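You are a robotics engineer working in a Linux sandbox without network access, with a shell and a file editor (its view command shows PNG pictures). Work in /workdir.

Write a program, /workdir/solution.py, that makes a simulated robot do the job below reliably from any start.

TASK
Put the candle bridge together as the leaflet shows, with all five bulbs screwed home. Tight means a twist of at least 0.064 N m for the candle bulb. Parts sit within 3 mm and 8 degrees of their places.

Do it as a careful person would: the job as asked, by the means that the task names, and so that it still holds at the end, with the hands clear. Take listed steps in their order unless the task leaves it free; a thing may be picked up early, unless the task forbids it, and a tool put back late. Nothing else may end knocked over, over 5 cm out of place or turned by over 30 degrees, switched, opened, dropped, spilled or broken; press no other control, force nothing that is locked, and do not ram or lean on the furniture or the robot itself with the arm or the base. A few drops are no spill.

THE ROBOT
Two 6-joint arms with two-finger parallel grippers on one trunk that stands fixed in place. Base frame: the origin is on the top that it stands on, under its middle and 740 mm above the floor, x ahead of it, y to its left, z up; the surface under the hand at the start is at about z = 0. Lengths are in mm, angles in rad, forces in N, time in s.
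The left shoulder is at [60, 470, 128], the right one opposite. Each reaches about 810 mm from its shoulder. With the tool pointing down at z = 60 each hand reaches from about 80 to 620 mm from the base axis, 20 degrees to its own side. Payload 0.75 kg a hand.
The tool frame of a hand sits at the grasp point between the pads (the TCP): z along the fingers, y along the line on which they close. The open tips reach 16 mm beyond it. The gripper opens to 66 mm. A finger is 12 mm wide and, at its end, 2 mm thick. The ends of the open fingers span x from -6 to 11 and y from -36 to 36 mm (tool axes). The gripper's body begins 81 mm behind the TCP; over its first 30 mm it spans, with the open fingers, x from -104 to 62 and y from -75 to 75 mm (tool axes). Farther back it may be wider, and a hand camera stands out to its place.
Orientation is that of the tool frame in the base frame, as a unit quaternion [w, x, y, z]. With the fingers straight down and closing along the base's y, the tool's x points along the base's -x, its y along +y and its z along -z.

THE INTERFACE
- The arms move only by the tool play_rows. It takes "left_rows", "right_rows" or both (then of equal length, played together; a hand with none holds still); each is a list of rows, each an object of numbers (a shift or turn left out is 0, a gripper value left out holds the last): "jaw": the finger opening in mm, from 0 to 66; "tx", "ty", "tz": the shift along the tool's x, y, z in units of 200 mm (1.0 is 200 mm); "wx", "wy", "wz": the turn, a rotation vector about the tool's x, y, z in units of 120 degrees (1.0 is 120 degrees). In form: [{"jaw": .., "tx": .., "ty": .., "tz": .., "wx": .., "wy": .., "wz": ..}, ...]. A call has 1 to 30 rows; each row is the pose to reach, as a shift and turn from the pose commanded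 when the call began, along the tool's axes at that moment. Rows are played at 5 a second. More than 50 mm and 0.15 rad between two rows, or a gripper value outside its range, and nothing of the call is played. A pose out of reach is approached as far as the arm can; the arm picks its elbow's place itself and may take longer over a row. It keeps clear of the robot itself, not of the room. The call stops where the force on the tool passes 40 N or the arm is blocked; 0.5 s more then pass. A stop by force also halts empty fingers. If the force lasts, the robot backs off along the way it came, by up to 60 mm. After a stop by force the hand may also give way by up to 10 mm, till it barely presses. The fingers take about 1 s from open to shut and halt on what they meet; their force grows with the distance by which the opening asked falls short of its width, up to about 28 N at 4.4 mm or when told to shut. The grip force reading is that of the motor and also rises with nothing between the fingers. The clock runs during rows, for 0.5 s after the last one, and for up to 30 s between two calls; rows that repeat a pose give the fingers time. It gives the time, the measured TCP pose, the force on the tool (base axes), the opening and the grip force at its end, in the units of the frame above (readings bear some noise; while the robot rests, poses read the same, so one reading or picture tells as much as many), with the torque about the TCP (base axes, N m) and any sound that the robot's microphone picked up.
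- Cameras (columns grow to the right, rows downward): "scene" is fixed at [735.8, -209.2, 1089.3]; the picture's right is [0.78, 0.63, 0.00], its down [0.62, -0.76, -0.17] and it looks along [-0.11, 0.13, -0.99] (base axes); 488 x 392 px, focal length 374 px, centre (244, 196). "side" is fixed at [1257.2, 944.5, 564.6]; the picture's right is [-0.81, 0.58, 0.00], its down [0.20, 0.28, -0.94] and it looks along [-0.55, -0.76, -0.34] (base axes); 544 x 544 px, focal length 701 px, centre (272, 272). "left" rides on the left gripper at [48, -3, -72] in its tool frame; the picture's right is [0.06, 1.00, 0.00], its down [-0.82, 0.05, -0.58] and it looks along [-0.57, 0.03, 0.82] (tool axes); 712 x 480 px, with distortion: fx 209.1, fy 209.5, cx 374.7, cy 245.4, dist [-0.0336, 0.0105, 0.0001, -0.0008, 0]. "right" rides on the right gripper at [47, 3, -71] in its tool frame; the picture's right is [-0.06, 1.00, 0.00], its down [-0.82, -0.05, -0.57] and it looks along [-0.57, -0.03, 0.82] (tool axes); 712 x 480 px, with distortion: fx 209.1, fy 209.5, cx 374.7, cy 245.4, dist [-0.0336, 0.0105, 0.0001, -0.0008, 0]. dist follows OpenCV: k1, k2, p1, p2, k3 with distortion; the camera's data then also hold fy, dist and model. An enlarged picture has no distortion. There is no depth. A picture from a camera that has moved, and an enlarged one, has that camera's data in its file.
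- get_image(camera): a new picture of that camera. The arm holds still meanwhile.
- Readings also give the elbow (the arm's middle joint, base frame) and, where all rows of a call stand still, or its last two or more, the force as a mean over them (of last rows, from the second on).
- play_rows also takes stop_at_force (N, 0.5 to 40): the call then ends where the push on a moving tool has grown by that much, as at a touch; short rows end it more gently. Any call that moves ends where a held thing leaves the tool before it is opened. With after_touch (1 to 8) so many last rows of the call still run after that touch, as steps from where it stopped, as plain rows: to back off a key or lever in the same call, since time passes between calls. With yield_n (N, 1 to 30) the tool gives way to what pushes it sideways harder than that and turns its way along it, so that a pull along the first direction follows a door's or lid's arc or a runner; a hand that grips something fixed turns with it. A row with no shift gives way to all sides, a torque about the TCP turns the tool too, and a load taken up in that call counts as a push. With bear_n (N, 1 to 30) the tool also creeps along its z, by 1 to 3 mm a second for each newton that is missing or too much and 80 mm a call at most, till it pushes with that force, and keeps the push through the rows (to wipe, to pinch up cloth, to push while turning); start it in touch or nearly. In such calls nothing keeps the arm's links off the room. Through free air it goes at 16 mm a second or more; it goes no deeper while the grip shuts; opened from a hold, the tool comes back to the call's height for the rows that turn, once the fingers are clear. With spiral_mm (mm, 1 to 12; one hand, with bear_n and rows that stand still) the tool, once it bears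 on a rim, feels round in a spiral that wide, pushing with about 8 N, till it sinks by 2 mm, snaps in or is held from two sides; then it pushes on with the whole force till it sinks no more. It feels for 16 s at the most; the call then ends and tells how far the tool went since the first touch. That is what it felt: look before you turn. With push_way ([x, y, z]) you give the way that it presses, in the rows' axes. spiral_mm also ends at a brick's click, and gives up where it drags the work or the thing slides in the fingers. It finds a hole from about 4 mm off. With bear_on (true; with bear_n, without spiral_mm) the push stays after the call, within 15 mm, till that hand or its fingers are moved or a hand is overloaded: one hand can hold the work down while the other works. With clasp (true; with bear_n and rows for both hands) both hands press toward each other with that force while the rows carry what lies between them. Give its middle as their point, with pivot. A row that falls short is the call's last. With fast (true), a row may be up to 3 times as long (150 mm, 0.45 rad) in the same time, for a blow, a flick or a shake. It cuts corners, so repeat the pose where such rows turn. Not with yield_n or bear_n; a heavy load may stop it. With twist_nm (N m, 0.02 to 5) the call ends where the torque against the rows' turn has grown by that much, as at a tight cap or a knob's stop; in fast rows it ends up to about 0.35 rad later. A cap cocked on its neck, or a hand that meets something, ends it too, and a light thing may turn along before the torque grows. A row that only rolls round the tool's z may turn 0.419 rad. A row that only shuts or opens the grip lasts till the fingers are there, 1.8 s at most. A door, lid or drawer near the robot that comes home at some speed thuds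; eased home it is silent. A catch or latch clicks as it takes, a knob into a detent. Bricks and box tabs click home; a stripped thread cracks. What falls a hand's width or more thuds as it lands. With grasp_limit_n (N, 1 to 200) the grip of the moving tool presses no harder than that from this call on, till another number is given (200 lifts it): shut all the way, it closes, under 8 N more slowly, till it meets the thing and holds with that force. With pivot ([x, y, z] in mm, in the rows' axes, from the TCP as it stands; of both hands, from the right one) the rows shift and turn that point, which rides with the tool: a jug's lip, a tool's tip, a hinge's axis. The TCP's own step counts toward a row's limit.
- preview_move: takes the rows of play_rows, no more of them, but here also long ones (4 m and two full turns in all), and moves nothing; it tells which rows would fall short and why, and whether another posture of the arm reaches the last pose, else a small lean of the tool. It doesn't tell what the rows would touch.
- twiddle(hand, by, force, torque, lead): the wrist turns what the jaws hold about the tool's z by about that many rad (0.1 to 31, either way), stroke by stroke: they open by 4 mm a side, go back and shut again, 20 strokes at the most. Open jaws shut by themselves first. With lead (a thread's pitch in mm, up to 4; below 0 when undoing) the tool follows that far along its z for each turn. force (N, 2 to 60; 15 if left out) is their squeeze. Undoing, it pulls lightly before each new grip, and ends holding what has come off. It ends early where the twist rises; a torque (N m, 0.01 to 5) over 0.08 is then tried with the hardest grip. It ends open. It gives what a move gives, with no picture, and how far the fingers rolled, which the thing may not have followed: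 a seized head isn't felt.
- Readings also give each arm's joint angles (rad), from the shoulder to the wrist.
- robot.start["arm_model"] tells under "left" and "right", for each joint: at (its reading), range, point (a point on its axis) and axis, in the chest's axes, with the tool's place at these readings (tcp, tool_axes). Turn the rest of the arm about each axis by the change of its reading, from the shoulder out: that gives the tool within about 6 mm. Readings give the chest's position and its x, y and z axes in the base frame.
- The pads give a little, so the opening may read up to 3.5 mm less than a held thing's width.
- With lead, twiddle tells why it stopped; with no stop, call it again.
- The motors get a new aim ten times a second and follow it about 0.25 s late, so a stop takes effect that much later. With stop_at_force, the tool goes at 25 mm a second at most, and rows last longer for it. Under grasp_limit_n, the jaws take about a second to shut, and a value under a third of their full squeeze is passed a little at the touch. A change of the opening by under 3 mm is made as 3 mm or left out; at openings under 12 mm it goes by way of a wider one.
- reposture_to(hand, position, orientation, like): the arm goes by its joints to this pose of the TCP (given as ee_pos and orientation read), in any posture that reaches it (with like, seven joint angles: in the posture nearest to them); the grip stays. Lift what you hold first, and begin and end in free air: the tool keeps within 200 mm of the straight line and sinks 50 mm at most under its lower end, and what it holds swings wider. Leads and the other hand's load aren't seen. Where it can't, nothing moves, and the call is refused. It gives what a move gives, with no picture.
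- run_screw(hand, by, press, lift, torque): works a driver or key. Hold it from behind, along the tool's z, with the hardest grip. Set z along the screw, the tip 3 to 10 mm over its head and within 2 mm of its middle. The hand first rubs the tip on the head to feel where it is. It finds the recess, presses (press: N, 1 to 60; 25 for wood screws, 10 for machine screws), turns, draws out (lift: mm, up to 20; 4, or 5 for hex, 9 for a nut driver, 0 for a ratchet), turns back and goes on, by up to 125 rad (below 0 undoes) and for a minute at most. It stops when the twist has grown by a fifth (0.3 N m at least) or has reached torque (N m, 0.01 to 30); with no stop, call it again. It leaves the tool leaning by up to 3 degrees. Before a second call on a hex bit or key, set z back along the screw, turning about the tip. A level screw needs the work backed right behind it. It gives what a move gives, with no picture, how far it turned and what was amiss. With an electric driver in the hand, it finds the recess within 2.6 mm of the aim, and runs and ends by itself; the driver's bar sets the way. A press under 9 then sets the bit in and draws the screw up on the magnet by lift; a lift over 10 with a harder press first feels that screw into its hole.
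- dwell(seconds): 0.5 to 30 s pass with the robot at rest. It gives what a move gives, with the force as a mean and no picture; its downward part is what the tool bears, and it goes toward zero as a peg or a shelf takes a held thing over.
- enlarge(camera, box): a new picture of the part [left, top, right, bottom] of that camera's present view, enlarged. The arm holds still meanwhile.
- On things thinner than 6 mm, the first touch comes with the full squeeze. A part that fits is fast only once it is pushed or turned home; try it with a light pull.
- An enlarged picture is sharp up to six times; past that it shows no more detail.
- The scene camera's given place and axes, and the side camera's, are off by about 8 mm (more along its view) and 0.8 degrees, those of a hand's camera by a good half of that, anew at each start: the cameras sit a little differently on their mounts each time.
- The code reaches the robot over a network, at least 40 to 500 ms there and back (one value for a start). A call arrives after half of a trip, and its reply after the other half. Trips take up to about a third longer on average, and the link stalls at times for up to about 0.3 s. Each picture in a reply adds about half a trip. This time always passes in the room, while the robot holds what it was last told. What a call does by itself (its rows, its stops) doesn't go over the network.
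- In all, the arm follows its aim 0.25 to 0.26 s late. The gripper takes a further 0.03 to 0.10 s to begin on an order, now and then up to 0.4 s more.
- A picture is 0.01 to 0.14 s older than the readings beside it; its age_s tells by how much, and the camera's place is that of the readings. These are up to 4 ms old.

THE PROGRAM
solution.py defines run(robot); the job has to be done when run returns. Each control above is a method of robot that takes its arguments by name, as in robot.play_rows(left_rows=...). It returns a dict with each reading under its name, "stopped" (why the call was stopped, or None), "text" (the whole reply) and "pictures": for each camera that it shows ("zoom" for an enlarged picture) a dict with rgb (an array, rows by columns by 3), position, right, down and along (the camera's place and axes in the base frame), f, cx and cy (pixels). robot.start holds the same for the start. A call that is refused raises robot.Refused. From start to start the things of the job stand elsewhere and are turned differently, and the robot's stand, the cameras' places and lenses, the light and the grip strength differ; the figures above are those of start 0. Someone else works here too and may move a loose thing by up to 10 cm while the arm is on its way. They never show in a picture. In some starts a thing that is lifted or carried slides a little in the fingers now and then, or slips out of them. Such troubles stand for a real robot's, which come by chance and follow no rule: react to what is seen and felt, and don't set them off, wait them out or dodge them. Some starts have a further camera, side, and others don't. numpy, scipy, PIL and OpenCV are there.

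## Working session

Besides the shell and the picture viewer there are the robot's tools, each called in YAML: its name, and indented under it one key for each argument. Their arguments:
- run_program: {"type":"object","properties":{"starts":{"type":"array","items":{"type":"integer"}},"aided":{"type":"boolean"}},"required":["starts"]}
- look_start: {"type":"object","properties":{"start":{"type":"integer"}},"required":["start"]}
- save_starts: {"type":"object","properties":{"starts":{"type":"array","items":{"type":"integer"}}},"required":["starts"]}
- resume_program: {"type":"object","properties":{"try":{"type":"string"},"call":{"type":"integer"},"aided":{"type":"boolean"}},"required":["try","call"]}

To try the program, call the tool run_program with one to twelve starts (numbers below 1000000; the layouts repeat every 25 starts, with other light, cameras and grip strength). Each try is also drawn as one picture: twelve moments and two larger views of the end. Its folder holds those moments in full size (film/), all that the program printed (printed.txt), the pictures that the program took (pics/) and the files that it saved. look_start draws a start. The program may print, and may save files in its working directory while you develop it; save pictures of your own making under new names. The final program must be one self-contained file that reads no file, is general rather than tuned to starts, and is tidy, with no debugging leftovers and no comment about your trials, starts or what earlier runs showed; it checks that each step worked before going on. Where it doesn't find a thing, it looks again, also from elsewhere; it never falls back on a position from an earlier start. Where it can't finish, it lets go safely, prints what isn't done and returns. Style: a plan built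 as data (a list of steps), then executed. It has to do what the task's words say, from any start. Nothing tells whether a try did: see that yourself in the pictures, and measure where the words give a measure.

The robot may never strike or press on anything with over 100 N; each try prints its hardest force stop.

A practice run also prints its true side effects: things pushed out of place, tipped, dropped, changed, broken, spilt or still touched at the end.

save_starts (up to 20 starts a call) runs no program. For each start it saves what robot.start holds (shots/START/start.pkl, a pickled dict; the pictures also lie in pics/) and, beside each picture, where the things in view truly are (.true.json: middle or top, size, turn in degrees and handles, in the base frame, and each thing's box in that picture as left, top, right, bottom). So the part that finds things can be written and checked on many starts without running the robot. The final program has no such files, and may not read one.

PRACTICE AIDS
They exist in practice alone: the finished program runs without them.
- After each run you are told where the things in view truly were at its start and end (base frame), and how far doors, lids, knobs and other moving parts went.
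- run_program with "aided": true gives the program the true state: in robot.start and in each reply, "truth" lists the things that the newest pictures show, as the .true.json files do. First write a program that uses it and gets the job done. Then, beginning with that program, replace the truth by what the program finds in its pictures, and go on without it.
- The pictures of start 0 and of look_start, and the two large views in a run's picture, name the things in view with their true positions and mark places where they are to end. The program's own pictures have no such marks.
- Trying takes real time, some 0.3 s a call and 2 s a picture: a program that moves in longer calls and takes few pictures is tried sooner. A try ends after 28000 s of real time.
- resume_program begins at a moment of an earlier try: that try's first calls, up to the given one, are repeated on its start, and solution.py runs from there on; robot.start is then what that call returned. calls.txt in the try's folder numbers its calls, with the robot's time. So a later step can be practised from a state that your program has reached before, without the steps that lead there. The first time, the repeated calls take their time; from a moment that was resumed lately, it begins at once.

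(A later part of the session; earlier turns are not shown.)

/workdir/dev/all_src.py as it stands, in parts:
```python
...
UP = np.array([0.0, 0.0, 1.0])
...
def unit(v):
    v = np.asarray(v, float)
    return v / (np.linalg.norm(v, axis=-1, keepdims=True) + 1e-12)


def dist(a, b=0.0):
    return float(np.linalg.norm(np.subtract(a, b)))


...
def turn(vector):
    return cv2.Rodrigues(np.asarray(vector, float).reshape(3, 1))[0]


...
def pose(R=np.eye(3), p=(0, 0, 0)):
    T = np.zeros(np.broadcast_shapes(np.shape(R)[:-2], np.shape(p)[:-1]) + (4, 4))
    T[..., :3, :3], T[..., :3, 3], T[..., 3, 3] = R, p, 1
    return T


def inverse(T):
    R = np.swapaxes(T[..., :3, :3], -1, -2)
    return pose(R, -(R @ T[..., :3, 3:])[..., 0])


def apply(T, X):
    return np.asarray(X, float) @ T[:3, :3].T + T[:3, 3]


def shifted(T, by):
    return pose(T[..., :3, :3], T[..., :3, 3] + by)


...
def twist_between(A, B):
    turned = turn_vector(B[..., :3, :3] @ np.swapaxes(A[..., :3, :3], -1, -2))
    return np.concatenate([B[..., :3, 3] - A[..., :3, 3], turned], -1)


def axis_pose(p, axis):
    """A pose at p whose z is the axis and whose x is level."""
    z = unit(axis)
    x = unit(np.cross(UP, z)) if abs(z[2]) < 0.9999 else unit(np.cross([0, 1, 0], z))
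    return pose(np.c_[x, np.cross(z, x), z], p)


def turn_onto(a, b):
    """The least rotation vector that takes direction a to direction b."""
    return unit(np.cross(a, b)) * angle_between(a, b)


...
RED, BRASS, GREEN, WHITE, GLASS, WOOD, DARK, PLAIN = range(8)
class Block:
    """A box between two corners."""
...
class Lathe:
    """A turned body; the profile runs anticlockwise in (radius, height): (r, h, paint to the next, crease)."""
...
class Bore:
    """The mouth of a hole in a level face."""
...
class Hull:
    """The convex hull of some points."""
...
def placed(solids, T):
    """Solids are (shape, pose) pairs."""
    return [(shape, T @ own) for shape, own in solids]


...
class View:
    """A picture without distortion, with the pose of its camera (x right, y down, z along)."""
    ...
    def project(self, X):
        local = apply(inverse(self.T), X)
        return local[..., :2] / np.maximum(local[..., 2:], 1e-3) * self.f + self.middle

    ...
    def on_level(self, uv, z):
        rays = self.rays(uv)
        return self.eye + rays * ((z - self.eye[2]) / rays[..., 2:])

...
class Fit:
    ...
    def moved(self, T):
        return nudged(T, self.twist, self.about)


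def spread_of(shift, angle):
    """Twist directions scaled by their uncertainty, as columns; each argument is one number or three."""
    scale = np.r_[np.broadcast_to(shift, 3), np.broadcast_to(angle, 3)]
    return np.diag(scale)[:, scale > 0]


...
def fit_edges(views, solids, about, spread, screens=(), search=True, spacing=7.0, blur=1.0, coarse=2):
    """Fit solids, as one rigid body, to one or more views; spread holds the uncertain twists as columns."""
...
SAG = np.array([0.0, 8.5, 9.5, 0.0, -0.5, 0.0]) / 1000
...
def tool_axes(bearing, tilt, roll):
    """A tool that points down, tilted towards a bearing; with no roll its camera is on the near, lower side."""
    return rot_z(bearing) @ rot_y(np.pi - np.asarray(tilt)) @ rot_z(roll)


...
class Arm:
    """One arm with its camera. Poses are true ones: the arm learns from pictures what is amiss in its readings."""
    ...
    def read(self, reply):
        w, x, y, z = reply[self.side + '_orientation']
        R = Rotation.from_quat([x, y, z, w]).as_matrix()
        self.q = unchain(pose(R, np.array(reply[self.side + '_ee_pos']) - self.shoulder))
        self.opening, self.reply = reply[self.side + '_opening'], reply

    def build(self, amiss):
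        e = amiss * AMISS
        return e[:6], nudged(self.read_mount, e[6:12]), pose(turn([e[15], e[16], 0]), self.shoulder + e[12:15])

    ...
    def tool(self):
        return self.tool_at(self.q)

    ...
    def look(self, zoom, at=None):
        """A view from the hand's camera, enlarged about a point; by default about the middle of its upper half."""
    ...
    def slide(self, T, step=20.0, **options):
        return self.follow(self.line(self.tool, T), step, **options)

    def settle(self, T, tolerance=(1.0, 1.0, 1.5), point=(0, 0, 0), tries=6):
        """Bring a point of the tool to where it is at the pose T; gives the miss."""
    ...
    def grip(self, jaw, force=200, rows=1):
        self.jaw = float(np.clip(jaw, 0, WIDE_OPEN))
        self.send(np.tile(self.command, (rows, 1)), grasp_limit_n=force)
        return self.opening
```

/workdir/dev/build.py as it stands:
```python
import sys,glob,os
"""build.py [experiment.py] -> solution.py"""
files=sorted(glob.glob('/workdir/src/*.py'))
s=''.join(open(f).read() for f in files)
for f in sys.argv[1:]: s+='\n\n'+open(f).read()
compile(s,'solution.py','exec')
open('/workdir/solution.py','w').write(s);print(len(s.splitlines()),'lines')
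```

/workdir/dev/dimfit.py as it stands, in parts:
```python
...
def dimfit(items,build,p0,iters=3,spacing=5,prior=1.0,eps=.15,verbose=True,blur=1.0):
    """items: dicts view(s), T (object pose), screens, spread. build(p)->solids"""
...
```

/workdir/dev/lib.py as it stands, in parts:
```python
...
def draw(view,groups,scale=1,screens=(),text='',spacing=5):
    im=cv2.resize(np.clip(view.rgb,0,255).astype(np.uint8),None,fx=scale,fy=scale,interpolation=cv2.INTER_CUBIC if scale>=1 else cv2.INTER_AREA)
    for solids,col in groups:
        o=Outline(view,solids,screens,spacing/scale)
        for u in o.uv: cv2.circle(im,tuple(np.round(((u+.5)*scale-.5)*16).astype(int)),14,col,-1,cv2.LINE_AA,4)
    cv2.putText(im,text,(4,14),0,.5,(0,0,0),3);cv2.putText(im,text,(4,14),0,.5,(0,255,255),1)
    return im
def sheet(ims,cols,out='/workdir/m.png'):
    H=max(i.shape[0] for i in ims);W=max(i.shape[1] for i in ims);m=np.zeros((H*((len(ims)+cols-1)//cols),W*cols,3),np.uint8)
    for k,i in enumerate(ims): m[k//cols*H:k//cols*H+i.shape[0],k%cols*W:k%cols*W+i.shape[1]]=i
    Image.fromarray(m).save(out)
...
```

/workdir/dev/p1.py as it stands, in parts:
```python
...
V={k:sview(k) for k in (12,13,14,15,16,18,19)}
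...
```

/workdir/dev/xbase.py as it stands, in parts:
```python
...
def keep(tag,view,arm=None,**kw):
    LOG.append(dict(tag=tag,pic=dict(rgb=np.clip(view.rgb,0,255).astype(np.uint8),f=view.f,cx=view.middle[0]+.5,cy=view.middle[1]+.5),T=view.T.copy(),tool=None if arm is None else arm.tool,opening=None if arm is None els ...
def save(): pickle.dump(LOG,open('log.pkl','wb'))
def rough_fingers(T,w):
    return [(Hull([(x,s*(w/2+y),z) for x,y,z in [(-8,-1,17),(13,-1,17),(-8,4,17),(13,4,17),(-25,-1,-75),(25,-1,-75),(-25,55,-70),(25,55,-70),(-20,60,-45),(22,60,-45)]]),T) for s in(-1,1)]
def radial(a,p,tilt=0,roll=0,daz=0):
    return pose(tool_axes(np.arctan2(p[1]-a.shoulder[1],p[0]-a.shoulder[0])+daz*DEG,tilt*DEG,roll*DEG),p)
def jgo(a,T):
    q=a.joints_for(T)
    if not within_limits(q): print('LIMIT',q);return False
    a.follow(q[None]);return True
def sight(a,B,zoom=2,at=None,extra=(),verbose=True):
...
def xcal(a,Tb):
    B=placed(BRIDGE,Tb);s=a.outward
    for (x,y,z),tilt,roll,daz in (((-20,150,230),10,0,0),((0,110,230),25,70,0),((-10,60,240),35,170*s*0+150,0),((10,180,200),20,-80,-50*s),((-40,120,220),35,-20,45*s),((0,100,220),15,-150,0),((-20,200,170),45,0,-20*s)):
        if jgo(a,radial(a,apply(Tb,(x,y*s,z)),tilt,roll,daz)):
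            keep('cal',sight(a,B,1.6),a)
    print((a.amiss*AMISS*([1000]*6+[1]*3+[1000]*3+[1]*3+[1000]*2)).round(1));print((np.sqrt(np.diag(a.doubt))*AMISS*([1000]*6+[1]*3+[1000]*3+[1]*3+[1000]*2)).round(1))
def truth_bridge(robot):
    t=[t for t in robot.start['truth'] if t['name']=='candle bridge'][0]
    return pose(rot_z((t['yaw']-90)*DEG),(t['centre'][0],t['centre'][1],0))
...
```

View /workdir/m.png

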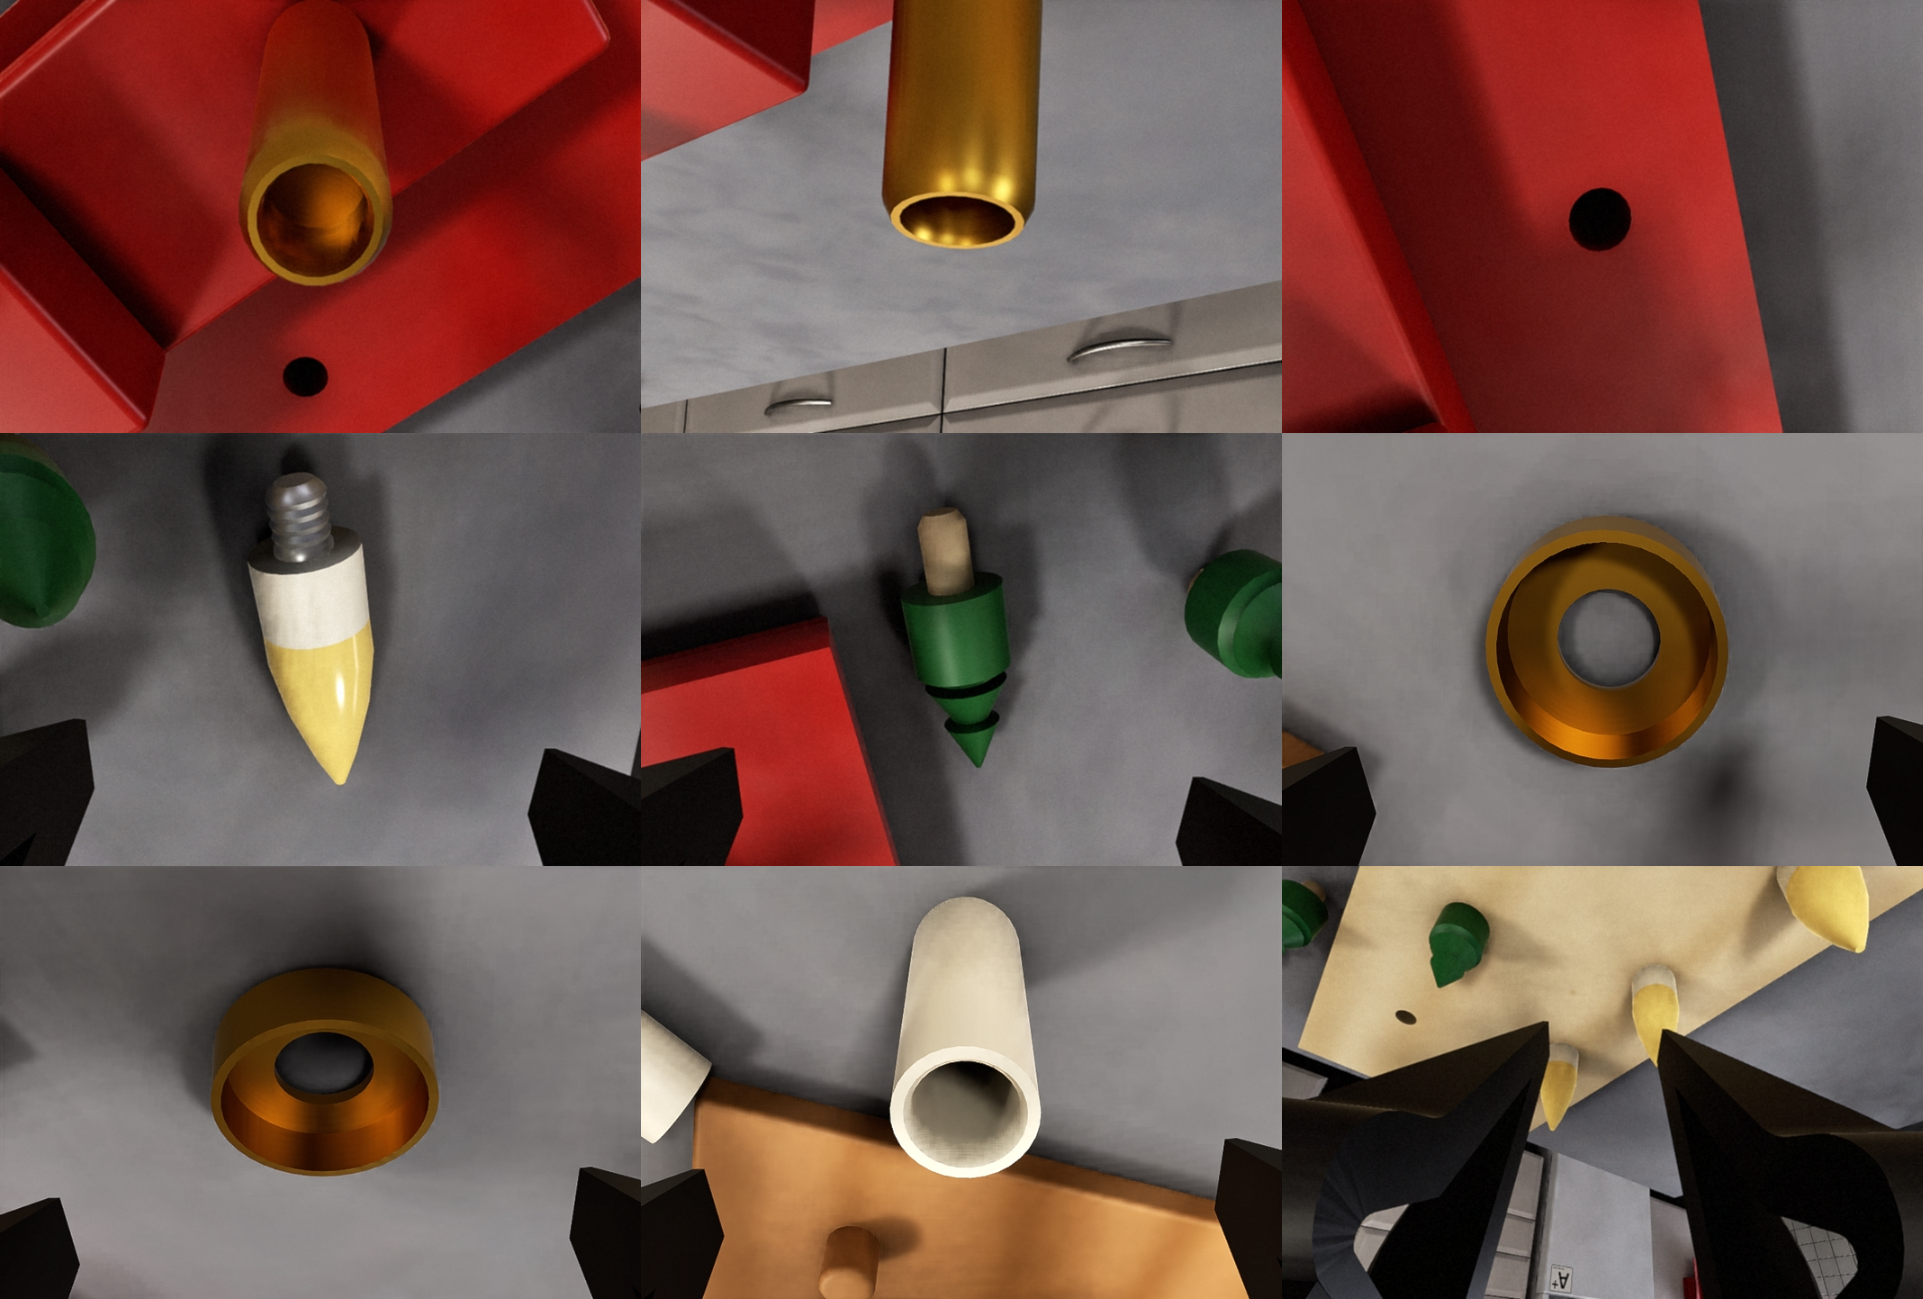

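```bash
cd /workdir/dev; cat > p2.py <<'EOF'
from dimfit import *
from p1 import V
exec(open('xbase.py').read().split('def radial')[0].split('def save')[1].split('\n',1)[1])
L=pickle.load(open('../runs/010_start0/log.pkl','rb'))
def get(tag): return [(View(e['pic'],e['T']),rough_fingers(e['tool'],e['opening']),e) for e in L if e['tag']==tag]
def tree(p): return [(Lathe([(0,0,WOOD,0),(p['r0'],0,WOOD,1),(p['rp'],p['c'],WOOD,0),(p['rp'],p['h1'],GREEN,1),(9,p['h1'],GREEN,1),(9,p['h2'],GREEN,1),(5.2,p['h3'],GREEN,0),(p['r3'],p['h3'],GREEN,1),(p['r4'],p['h4'],GREEN,0),(p['r5'],p['h4'],GREEN,1),(.6,p['h5'],GREEN,0),(0,p['h5'],GREEN,0)]),pose())]
def bulb(p): return [(Lathe([(0,0,PLAIN,0),(2.4,0,PLAIN,0),(p['rp'],2.2,PLAIN,0),(p['rp'],p['h1'],WHITE,0),(p['rc'],p['h1'],WHITE,1),(p['rc'],p['h2'],GLASS,1),(p['ra'],27,GLASS,0),(p['rb'],33,GLASS,0),(p['rd'],40,GLASS,0),(p['re'],47,GLASS,0),(1,p['h5'],GLASS,0),(0,p['h5']+.5,GLASS,0)]),pose())]
def cup(p): return [(Lathe([(p['rh'],0,BRASS,1),(p['ro'],0,BRASS,1),(p['ro'],p['h'],BRASS,1),(p['ri'],p['h'],BRASS,1),(p['ri'],p['t'],BRASS,1),(p['rh'],p['t'],BRASS,1)]),pose())]
def sleeve(p): return [(Lathe([(p['ri'],0,WHITE,1),(p['ro'],0,WHITE,1),(p['ro'],60,WHITE,1),(p['ri'],60,WHITE,1)]),pose())]
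sp=spread_of(3,(.06,.06,.06));flat=spread_of((3,3,1),(.01,.01,.01))
def item(v,scr,c,axis,half,spread): return dict(views=[v],screens=scr,T=axis_pose(np.array(c)-unit(axis)*half,axis),spread=spread)
ims=[]
def go(items,build,p0,prior=1.):
    for e in items:
        f=fit_edges(e['views'],placed(build(p0),e['T']),e['T'][:3,3].copy(),e['spread']*2,e['screens'],blur=1.5);e['T']=f.moved(e['T'])
    p=dimfit(items,build,p0,6,blur=1.3,verbose=False,prior=prior);print({k:round(float(x),2) for k,x in p.items()},[e['T'][:3,3].round(1).tolist() for e in items])
    for e in items:
        v=e['views'][0];u=v.project(apply(e['T'],build(p)[0][0].centre));w=v.f/dist(v.eye,e['T'][:3,3])*30;s=200/w
        im=cv2.copyMakeBorder(draw(v,[(placed(build(p),e['T']),(0,255,255))],s,e['screens'],spacing=9),300,300,300,300,0);u=(u*s+300).astype(int);ims.append(im[u[1]-210:u[1]+210,u[0]-190:u[0]+190])
v,s,_=get('tree')[0]
go([item(v,s,(532,209,9),(-1,0,0),23.5,sp)if 0 else item(v,s,(532,209,9),(0,-1,0),23.5,sp),item(V[15],(),(561,294,32),UP,23.5,flat),item(V[15],(),(532,209,9),(0,-1,0),23.5,sp)],tree,dict(r0=2.6,rp=3.8,c=1.5,h1=12,h2=25,h3=28,r3=7.7,h4=36,r4=3.3,r5=5.5,h5=46.5))
v,s,_=get('bulb')[0]
go([item(v,s,(642,209,9),(0,-1,0),28,sp),item(V[15],(),(642,209,9),(0,-1,0),28,sp)],bulb,dict(rp=4.6,h1=11,rc=9,h2=23,ra=8.8,rb=8.3,rd=6.3,re=4,h5=55))
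go([item(v,s,(309,-228,5.5),UP,5.5,flat*1.5) for v,s,_ in get('cup')]+[item(V[18],(),(515,-300,17.5),UP,5.5,flat)],cup,dict(rh=8,ro=17,h=11,ri=15.5,t=1.5))
v,s,_=get('sleeve')[0]
go([item(v,s,(314,-366,30),UP,30,flat*1.5),item(V[18],(),(579,-375,42),UP,30,flat)],sleeve,dict(ri=8.6,ro=10.6))
sheet(ims,5)
EOF
python3 p2.py
```

```text
[ 1.33  0.85 -0.27 -0.    0.   -0.  ] 0.77465032536861
sd {'r0': 0.07, 'rp': 0.03, 'c': 0.22, 'h1': 0.05, 'h2': 0.08, 'h3': 0.08, 'r3': 0.04, 'h4': 0.11, 'r4': 0.08, 'r5': 0.04, 'h5': 0.18}
{'r0': 2.65, 'rp': 4.07, 'c': 1.76, 'h1': 12.12, 'h2': 26.4, 'h3': 29.26, 'r3': 7.78, 'h4': 37.46, 'r4': 2.84, 'r5': 5.43, 'h5': 47.57} [[532.7, 232.3, 7.1], [561.5, 294.4, 6.7], [535.2, 234.9, 9.0]]
sd {'rp': 0.04, 'h1': 0.08, 'rc': 0.04, 'h2': 0.12, 'ra': 0.07, 'rb': 0.08, 'rd': 0.09, 're': 0.11, 'h5': 0.33}
{'rp': 4.5, 'h1': 10.51, 'rc': 8.94, 'h2': 22.44, 'ra': 9.19, 'rb': 8.42, 'rd': 6.86, 're': 4.61, 'h5': 55.85} [[641.2, 237.6, 9.6], [647.2, 242.6, 11.8]]
sd {'rh': 0.03, 'ro': 0.07, 'h': 0.05, 'ri': 0.06, 't': 0.04}
{'rh': 8.14, 'ro': 17.98, 'h': 10.16, 'ri': 16.4, 't': 1.7} [[308.0, -227.9, 1.0], [308.4, -227.7, 0.4], [518.6, -295.3, 14.7]]
sd {'ri': 0.04, 'ro': 0.04}
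{'ri': 8.92, 'ro': 10.89} [[313.5, -365.9, -0.4], [578.8, -377.2, 10.4]]
```

View /workdir/m.png

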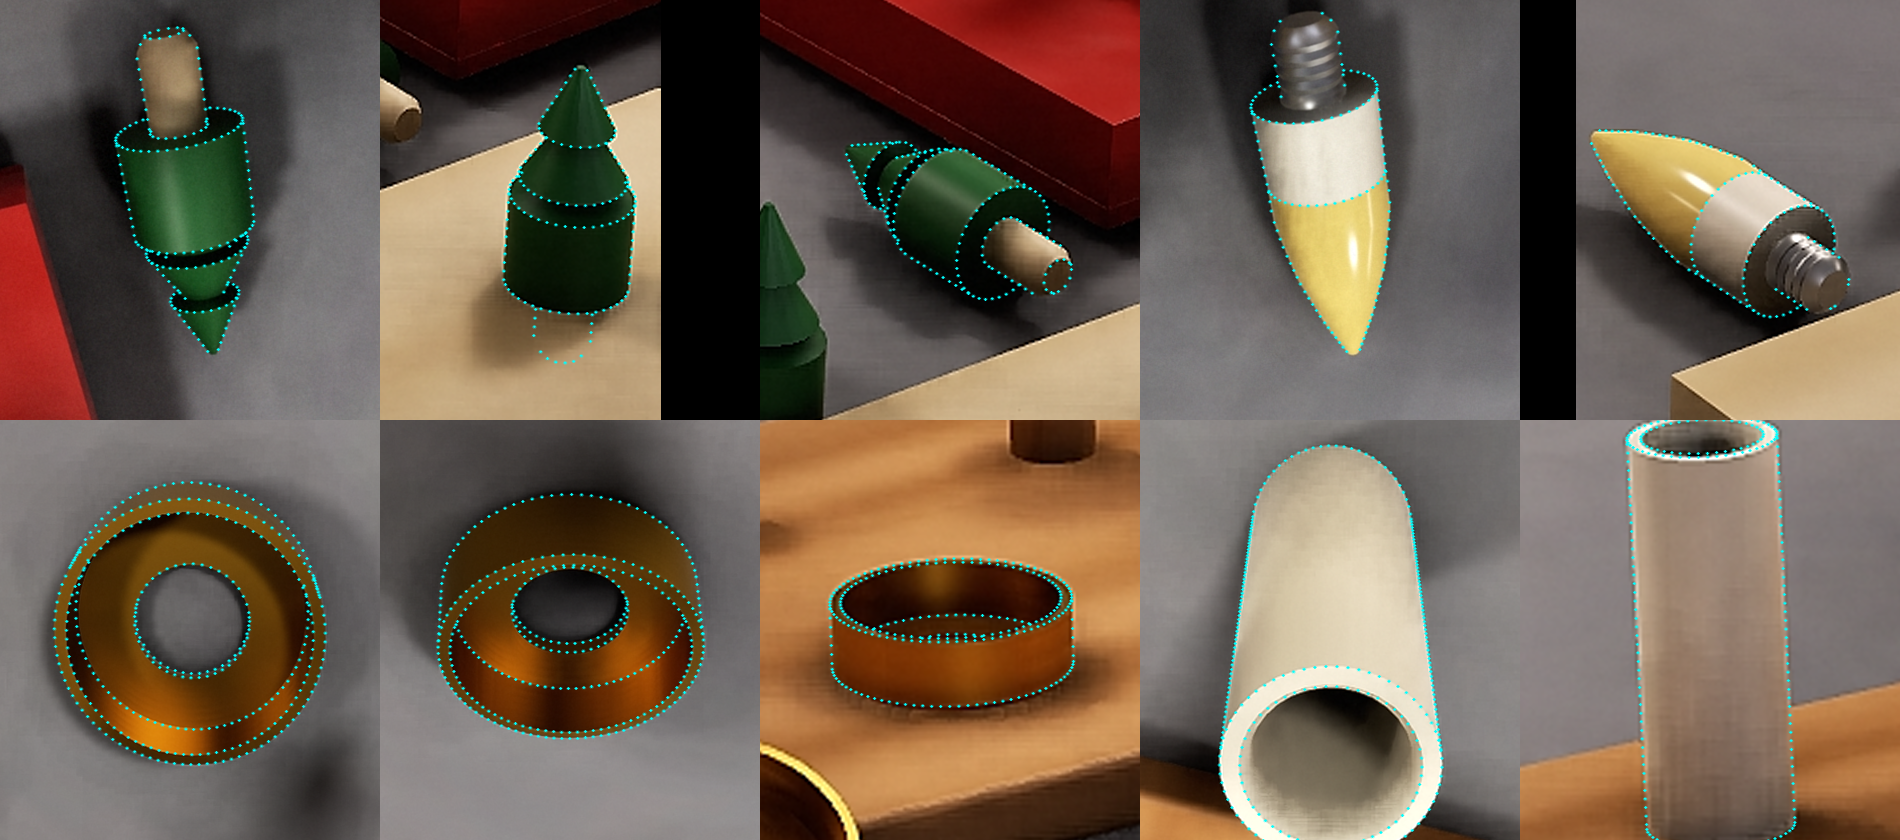

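```bash
cd /workdir/dev; cat > p3.py <<'EOF'
from dimfit import *
from p1 import V
L=pickle.load(open('../runs/010_start0/log.pkl','rb'))
FING=[(-0.5,0,16),(9.5,0,16),(-0.5,1.3,16),(9.5,1.3,16),(-27,7.3,-50),(28.5,7.3,-50),(-27,27,-50),(28.5,27,-50),(-19.5,23.5,-30),(23,23.5,-30),(-20,8,-76),(20,8,-76),(-20,28,-76),(20,28,-76)]
def fing(T,w,g=2.5): return [(Hull([(x+np.sign(x-4)*g,s*(w/2+y+(g if y>1 and y not in(7.3,8) else -g)),z+g) for x,y,z in FING]),T) for s in(-1,1)]
def build(p):
    H=p['H'];post=Lathe([(0,0,BRASS,0),(p['r'],0,BRASS,1),(p['r'],H-p['c'],BRASS,0),(p['rt'],H,BRASS,1),(p['rb'],H,DARK,1),(p['rb'],H-10,DARK,0),(0,H-10,DARK,0)])
    tops=[p['z1'],p['z2'],p['z3'],p['z2'],p['z1']]
    return ([(Block((-p['w'],-p['l'],p['zb']),(p['w'],p['l'],p['z0']),RED),pose())]+[(Block((p['xb'],-h,lo),(p['xf'],h,t),RED),pose()) for h,lo,t in((p['l1'],p['z0'],p['z1']),(p['l2'],p['z1'],p['z2']),(p['l3'],p['z2'],p['z3']))]
      +[(post,pose(p=(p['px'],82.5*(k-2),t))) for k,t in enumerate(tops)]+[(Bore(p['rh']),pose(p=(p['hx'],y,p['z0']))) for y in(-p['hy1'],-p['hy0'],p['hy0'],p['hy1'])])
p0=dict(H=64.5,r=7.3,c=3,rt=6,rb=5.1,z0=20.7,z1=44.3,z2=68.3,z3=92.3,w=50,l=220,zb=6.4,xb=-43.7,xf=3.4,l1=199.6,l2=117.1,l3=34.6,px=-20.2,rh=4.4,hx=30.9,hy0=41.8,hy1=125)
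items=[]
for k,e in enumerate(L):
    if e['tag']=='cal': items.append(dict(views=[View(e['pic'],e['T'])],screens=fing(e['tool'],e['opening']),T=pose(p=(460,0,0)),spread=spread_of(3,.02)))
    if e['tag'] in('post','hole'):
        w=L[k-1];items.append(dict(views=[View(e['pic'],w['T']),View(w['pic'],w['T'])],screens=fing(w['tool'],e['opening']),T=pose(p=(460,0,0)),spread=spread_of(3,.02)))
items.append(dict(views=[V[12],V[13],V[14],V[15]],screens=(),T=pose(p=(461.3,.85,-.3)),spread=spread_of(3,.01)))
p=dimfit(items,build,p0,5,spacing=7,blur=1.0)
ims=[draw(v,[(placed(build(p),e['T']),(0,255,255))],.9,e['screens'],spacing=8) for e in items if len(e['views'])==2 for v in e['views']]
sheet(ims,2)
EOF
time python3 p3.py
```

```text
[ 1.33  0.85 -0.27 -0.    0.   -0.  ] 0.77465032536861
0 rms 0.582 found 0.748 {'H': 64.6, 'r': 7.42, 'c': 3.25, 'rt': 5.96, 'rb': 5.18, 'z0': 20.83, 'z1': 44.1, 'z2': 68.17, 'z3': 92.18, 'w': 49.93, 'l': 220.1, 'zb': 6.03, 'xb': -43.58, 'xf': 3.6, 'l1': 199.67, 'l2': 116.84, 'l3': 34.42, 'px': -19.97, 'rh': 4.18, 'hx': 30.96, 'hy0': 42.11, 'hy1': 125.08}
1 rms 0.546 found 0.759 {'H': 64.64, 'r': 7.42, 'c': 3.32, 'rt': 5.91, 'rb': 5.24, 'z0': 20.81, 'z1': 44.07, 'z2': 68.13, 'z3': 92.16, 'w': 49.96, 'l': 220.09, 'zb': 6.01, 'xb': -43.61, 'xf': 3.6, 'l1': 199.68, 'l2': 116.79, 'l3': 34.41, 'px': -20.01, 'rh': 4.23, 'hx': 30.97, 'hy0': 42.03, 'hy1': 125.1}
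2 rms 0.542 found 0.759 {'H': 64.67, 'r': 7.43, 'c': 3.25, 'rt': 5.81, 'rb': 5.31, 'z0': 20.56, 'z1': 43.83, 'z2': 67.89, 'z3': 91.92, 'w': 49.97, 'l': 220.11, 'zb': 5.76, 'xb': -43.61, 'xf': 3.59, 'l1': 199.69, 'l2': 116.79, 'l3': 34.42, 'px': -20.01, 'rh': 4.22, 'hx': 30.98, 'hy0': 42.04, 'hy1': 125.1}
3 rms 0.540 found 0.760 {'H': 64.75, 'r': 7.43, 'c': 3.02, 'rt': 5.68, 'rb': 5.36, 'z0': 20.42, 'z1': 43.7, 'z2': 67.67, 'z3': 91.76, 'w': 49.98, 'l': 220.12, 'zb': 5.63, 'xb': -43.6, 'xf': 3.57, 'l1': 199.71, 'l2': 116.82, 'l3': 34.44, 'px': -20.0, 'rh': 4.23, 'hx': 30.98, 'hy0': 42.05, 'hy1': 125.09}
4 rms 0.537 found 0.767 {'H': 64.71, 'r': 7.44, 'c': 2.7, 'rt': 5.56, 'rb': 5.48, 'z0': 20.19, 'z1': 43.48, 'z2': 67.43, 'z3': 91.52, 'w': 49.98, 'l': 220.12, 'zb': 5.4, 'xb': -43.6, 'xf': 3.55, 'l1': 199.71, 'l2': 116.82, 'l3': 34.45, 'px': -19.99, 'rh': 4.23, 'hx': 30.98, 'hy0': 42.04, 'hy1': 125.06}
sd {'H': 0.04, 'r': 0.01, 'c': 0.19, 'rt': 0.01, 'rb': 0.02, 'z0': 0.33, 'z1': 0.32, 'z2': 0.32, 'z3': 0.33, 'w': 0.02, 'l': 0.05, 'zb': 0.33, 'xb': 0.02, 'xf': 0.02, 'l1': 0.04, 'l2': 0.03, 'l3': 0.04, 'px': 0.03, 'rh': 0.02, 'hx': 0.03, 'hy0': 0.07, 'hy1': 0.04}
real	0m33.662s
user	0m33.256s
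sys	0m0.359s
```

View /workdir/m.png

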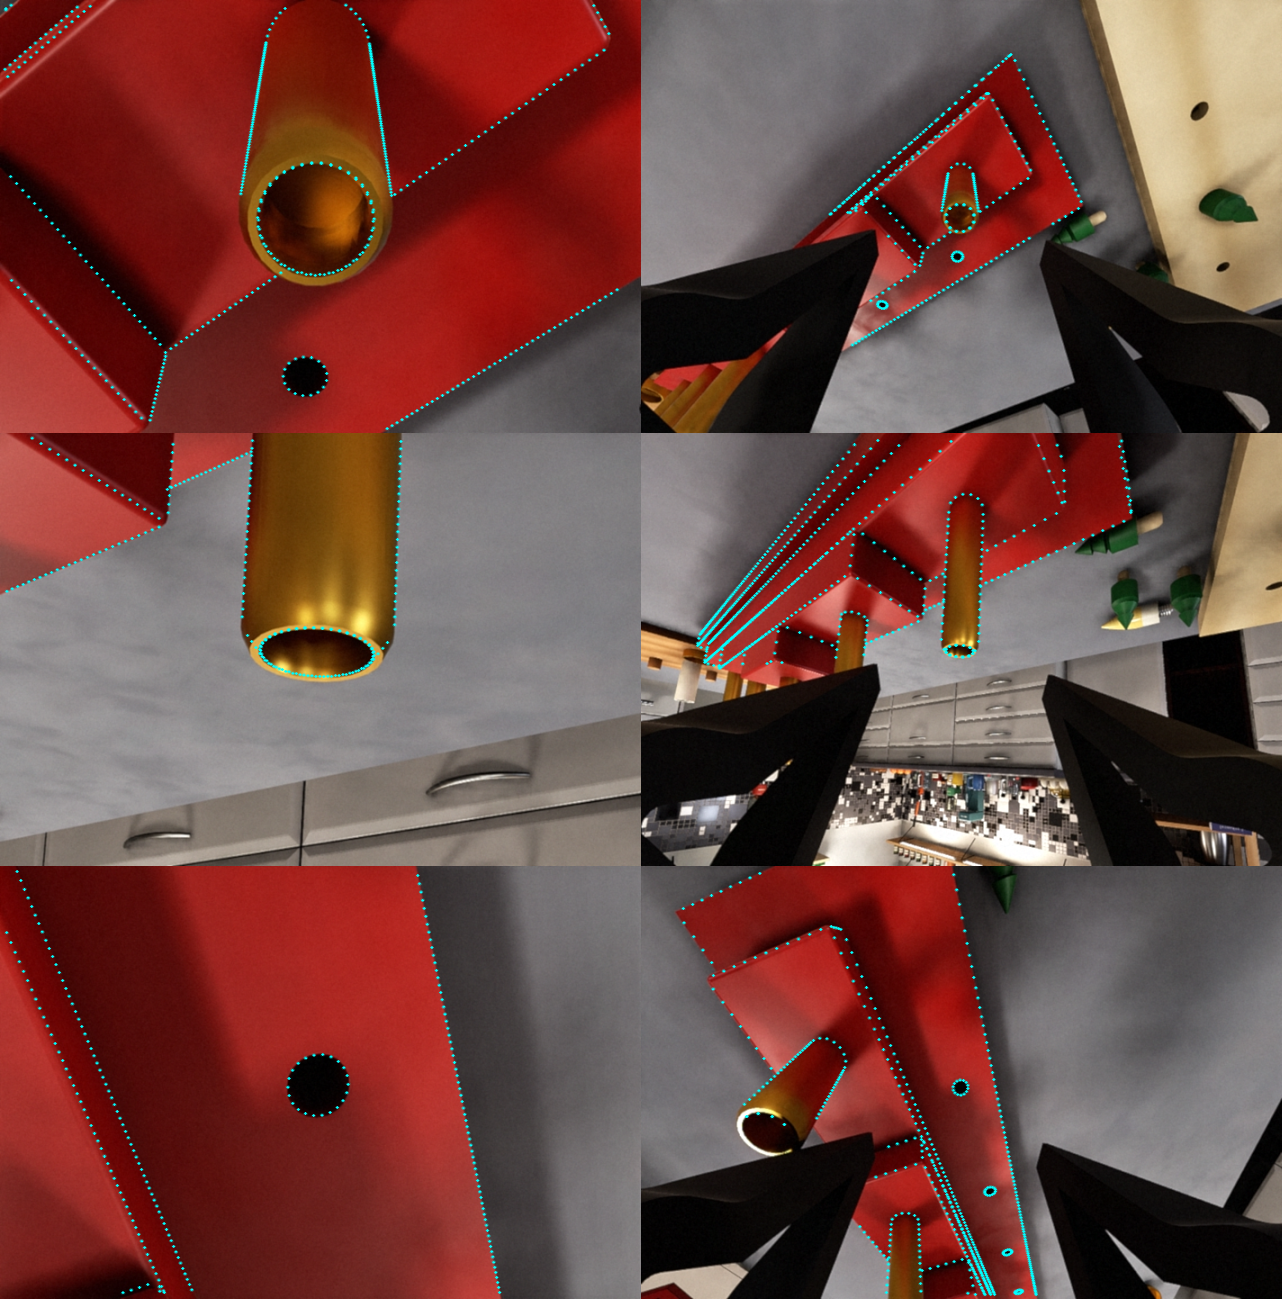

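```bash
cd /workdir; cat > src/b_models.py <<'EOF'


# ---------------------------------------------------------------- the things of the job

BASE_TOP = 20.8
STEP_TOPS = (44.3, 68.3, 92.3, 68.3, 44.3)
POST_HEIGHT = 64.5
POST_FEET = [np.array([-20.0, 82.5 * (k - 2), z]) for k, z in enumerate(STEP_TOPS)]
TREE_HOLES = [np.array([31.0, y, BASE_TOP]) for y in (-125.0, -42.0, 42.0, 125.0)]

POST = Lathe([(0, 0, BRASS, 0), (7.45, 0, BRASS, 1), (7.45, 61.3, BRASS, 0), (6.5, POST_HEIGHT, BRASS, 1),
              (5.45, POST_HEIGHT, DARK, 1), (5.45, 53, DARK, 0), (0, 53, DARK, 0)])
BRIDGE = ([(Block((-50, -220.1, 6.0), (50, 220.1, BASE_TOP), RED), pose())]
          + [(Block((-43.6, -half, low), (3.6, half, top), RED), pose())
             for half, low, top in ((199.7, BASE_TOP, 44.1), (116.9, 44.1, 68.1), (34.4, 68.1, 92.1))]
          + [(POST, pose(p=p)) for p in POST_FEET]
          + [(Bore(4.2), pose(p=p)) for p in TREE_HOLES])

SHAPES = {
    'tree': Lathe([(0, 0, WOOD, 0), (2.6, 0, WOOD, 1), (4, 1.6, WOOD, 0), (4, 12, GREEN, 1), (9, 12, GREEN, 1),
                   (9, 26.2, GREEN, 1), (5.2, 29.1, GREEN, 0), (7.7, 29.1, GREEN, 1), (2.9, 37.2, GREEN, 0),
                   (5.4, 37.2, GREEN, 1), (0.6, 47.2, GREEN, 0), (0, 47.2, GREEN, 0)]),
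    'cup': Lathe([(8.1, 0.7, BRASS, 1), (18, 0.7, BRASS, 1), (18, 10.9, BRASS, 1), (16.4, 10.9, BRASS, 1),
                  (16.4, 2.4, BRASS, 1), (8.1, 2.4, BRASS, 1)]),
    'sleeve': Lathe([(8.9, 0, WHITE, 1), (10.95, 0, WHITE, 1), (10.95, 60, WHITE, 1), (8.9, 60, WHITE, 1)]),
    'bulb': Lathe([(0, 0, PLAIN, 0), (2.6, 0, PLAIN, 0), (4.55, 2, PLAIN, 0), (4.55, 10.3, PLAIN, 0),
                   (8.95, 10.3, WHITE, 1), (8.95, 22.3, GLASS, 1), (9.2, 27, GLASS, 0), (8.45, 33, GLASS, 0),
                   (6.85, 40, GLASS, 0), (4.6, 47, GLASS, 0), (1, 55.6, GLASS, 0), (0, 56.1, GLASS, 0)]),
}

# A finger from its tip back, in the tool frame: z, least x, most x, and its two faces as y beyond half the opening.
FINGER = np.array([(16, -0.7, 9.7, 0, 1.5), (-30, -19.5, 23, 5, 23.5), (-50, -27, 28.5, 7.2, 27),
                   (-76, -20, 20, 8, 28)])


def finger_hull(grown):
    return Hull([(x, y, z + grown) for z, left, right, inner, outer in FINGER
                 for x in (left - grown, right + grown) for y in (inner - grown, outer + grown)])


def mirrored(hull):
    return Hull(hull.corners * (1, -1, 1))


FINGER_SCREENS = (mirrored(finger_hull(1.8)), finger_hull(1.8))


def fingers(tool, opening, hulls=FINGER_SCREENS):
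    return [(hull, tool @ pose(p=(0, sign * opening / 2, 0))) for hull, sign in zip(hulls, (-1, 1))]
EOF
cd dev; cat > p4.py <<'EOF'
from p1 import *
print(V[16].on_level([(93,475),(250,408),(398,347)],20))
print(V[16].on_level([(154,278),(295,224),(531,286),(347,134)],20), V[15].on_level([(318,354),(404,514),(51,367)],20))
print(V[18].on_level([(18,827),(1,1)],12))
EOF
python3 p4.py
cat >> xbase.py <<'EOF'
rough_fingers=fingers
def fitpart(v,kind,T,spread,screens,search=True):
    sh=SHAPES[kind];f=fit_edges([v],[(sh,T)],apply(T,sh.centre),spread,screens,search=search,blur=1.3);return f.moved(T),f
def grasp_pose(Tp,h,R,zp=11): return pose(R,apply(Tp,(0,0,h))-R@[4.5,0,zp])
def rd(a,tag=''):
    r=a.reply;s=a.side;print(tag,'t%.0f'%r['t'],'F',r[s+'_force'],'Tq',r[s+'_torque'],'open',r[s+'_opening'],r[s+'_gripper_force'],r['stopped'] or '', [l for l in r['text'].split('\n') if 'sound' in l.lower() or 'hear' in l.lower()])
def inhand(a,kind,G,tag):
    T=a.tool@G;v=a.look(3,apply(T,SHAPES[kind].centre*.6));T=a.tool@G
    T2,f=fitpart(v,kind,T,spread_of(2,.08),fingers(a.tool,a.opening));G2=inverse(a.tool)@T2
    print(tag,'inhand %.2f'%f.found,f.count,'foot',G2[:3,3],'axis',G2[:3,2]*57.3,'sd',np.sqrt(np.diag(f.cov))*[1,1,1,57,57,57]);keep(tag,v,a,kind=kind,part=T2);return G2
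def xpick(a,kind,foot,h,tilt,roll,force=200,daz=0,axis=UP):
    Tp=axis_pose(foot,axis);R=radial(a,foot,tilt,roll,daz)[:3,:3];w=SHAPES[kind].r*2+14
    a.jaw=float(w);T=grasp_pose(Tp,h,R)
    jgo(a,shifted(T,(0,0,150)));jgo(a,shifted(T,-R[:,2]*60))
    v=a.look(3,apply(Tp,SHAPES[kind].centre));Tp,f=fitpart(v,kind,Tp,spread_of((4,4,.7),.01),fingers(a.tool,a.opening));keep('pre',v,a,kind=kind,part=Tp)
    print(kind,'seen',Tp[:3,3],'%.2f'%f.found)
    T=grasp_pose(Tp,h,R);a.settle(shifted(T,-R[:,2]*25));print('miss',a.settle(T))
    t0=a.tool;a.grip(0,force);rd(a,'grip');print('moved by grip',twist_between(t0,a.tool)[:3])
    G=inverse(a.tool)@Tp;print('expected foot',G[:3,3],G[:3,2]*57.3)
    a.slide(shifted(a.tool,(0,0,30)),10);rd(a,'lift');G=inhand(a,kind,G,'lifted');a.slide(shifted(a.tool,(0,0,190-a.tool[2,3])));return G
def aligned(a,G,foot,R):
    R=turn(turn_onto(R@G[:3,2],UP))@R;return pose(R,foot-R@G[:3,3])
def xplace(a,kind,G,mouth,R,depth,B,off=(0,0,0),high=210):
    mouth=np.array(mouth)
    T=aligned(a,G,mouth+[0,0,15],R);jgo(a,shifted(T,(0,0,max(high-T[2,3],20))));a.slide(T)
    G=inhand(a,kind,G,'over');keep('w',sight(a,B,1.6,mouth,[(SHAPES[kind],a.tool@G)]),a)
    T=aligned(a,G,mouth+[0,0,3]+off,R);print('miss',a.settle(T,(.6,.6,1.5),G[:3,3],10));rd(a,'above')
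    for d in depth:
        a.slide(aligned(a,G,mouth+[0,0,-d]+off,R),4,touching=True);rd(a,'down %d %s'%(d,apply(a.tool,G[:3,3])-mouth))
    return inhand(a,kind,G,'in')
def xrelease(a,kind,G,B):
    Tp=a.tool@G;a.grip(SHAPES[kind].r*2+12);a.slide(shifted(a.tool,-a.tool[:3,2]*45+[0,0,10]),10)
    keep('after',a.look(3,Tp[:3,3]),a);a.slide(shifted(a.tool,(0,0,max(10,220-a.tool[2,3]))))
EOF
cat > x2.py <<'EOF'
def run(robot):
    L,R=Arm(robot,'left'),Arm(robot,'right');Tb=truth_bridge(robot);B=placed(BRIDGE,Tb)
    for a in (L,R): jgo(a,radial(a,(300,600*a.outward,260)))
    try:
        xcal(L,Tb)
        G=xpick(L,'tree',np.array([561,294,8.]),21,0,0)
        hole=apply(Tb,TREE_HOLES[3]);G=xplace(L,'tree',G,hole,tool_axes(np.pi,0,0) if 0 else tool_axes(0,0,0),(2,6,12),B);xrelease(L,'tree',G,B)
        G=xpick(L,'bulb',np.array([507.,365,10]),17,0,0,15)
        top=apply(Tb,POST_FEET[4]+[0,0,POST_HEIGHT]);G=xplace(L,'bulb',G,top,tool_axes(-.6,0,0),(2,6,9),B)
        for k in range(4):
            L.read(robot.twiddle(hand='left',by=3.1,force=15,lead=1.8));L.command=L.q-SAG;print(L.reply['text'][:500].split('t:')[0]);rd(L,'tw');print(L.tool[:3,3])
            keep('tw',L.look(4,top+[0,0,15]),L)
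        L.jaw=30.;L.slide(shifted(L.tool,(0,0,70)));keep('after',L.look(3,top),L)
        jgo(L,radial(L,(300,600,260)))
        xcal(R,Tb)
        G=xpick(R,'cup',np.array([423,-284,12.]),7.5,20,0)
        top=apply(Tb,POST_FEET[0]+[0,0,POST_HEIGHT]);G=xplace(R,'cup',G,top,radial(R,top,20)[:3,:3],(3,10),B);xrelease(R,'cup',G,B)
        G=xpick(R,'sleeve',np.array([423,-350,12.]),48,35,0)
        G=xplace(R,'sleeve',G,top,radial(R,top,35)[:3,:3],(3,10,40),B);xrelease(R,'sleeve',G,B)
    finally: save()
EOF
```

```text
[ 0.83  0.43 -0.49 -0.    0.   -0.  ] 0.7791338631519987
[[598.33 367.02  20.  ]
 [534.21 368.56  20.  ]
 [470.62 370.94  20.  ]]
[[499.47 298.28  20.  ]
 [435.59 300.28  20.  ]
 [406.64 370.75  20.  ]
 [371.16 267.44  20.  ]] [[627.12 293.91  20.  ]
 [661.25 363.13  20.  ]
 [689.83 257.25  20.  ]]
[[ 879.48   32.82   12.  ]
 [ 495.05 -828.44   12.  ]]
```

```bash
cd /workdir; sed -i 's/\[507.,365,10\]/[534.,368.5,10]/' dev/x2.py; python3 dev/build.py dev/xbase.py dev/x2.py
```

```text
854 lines
```

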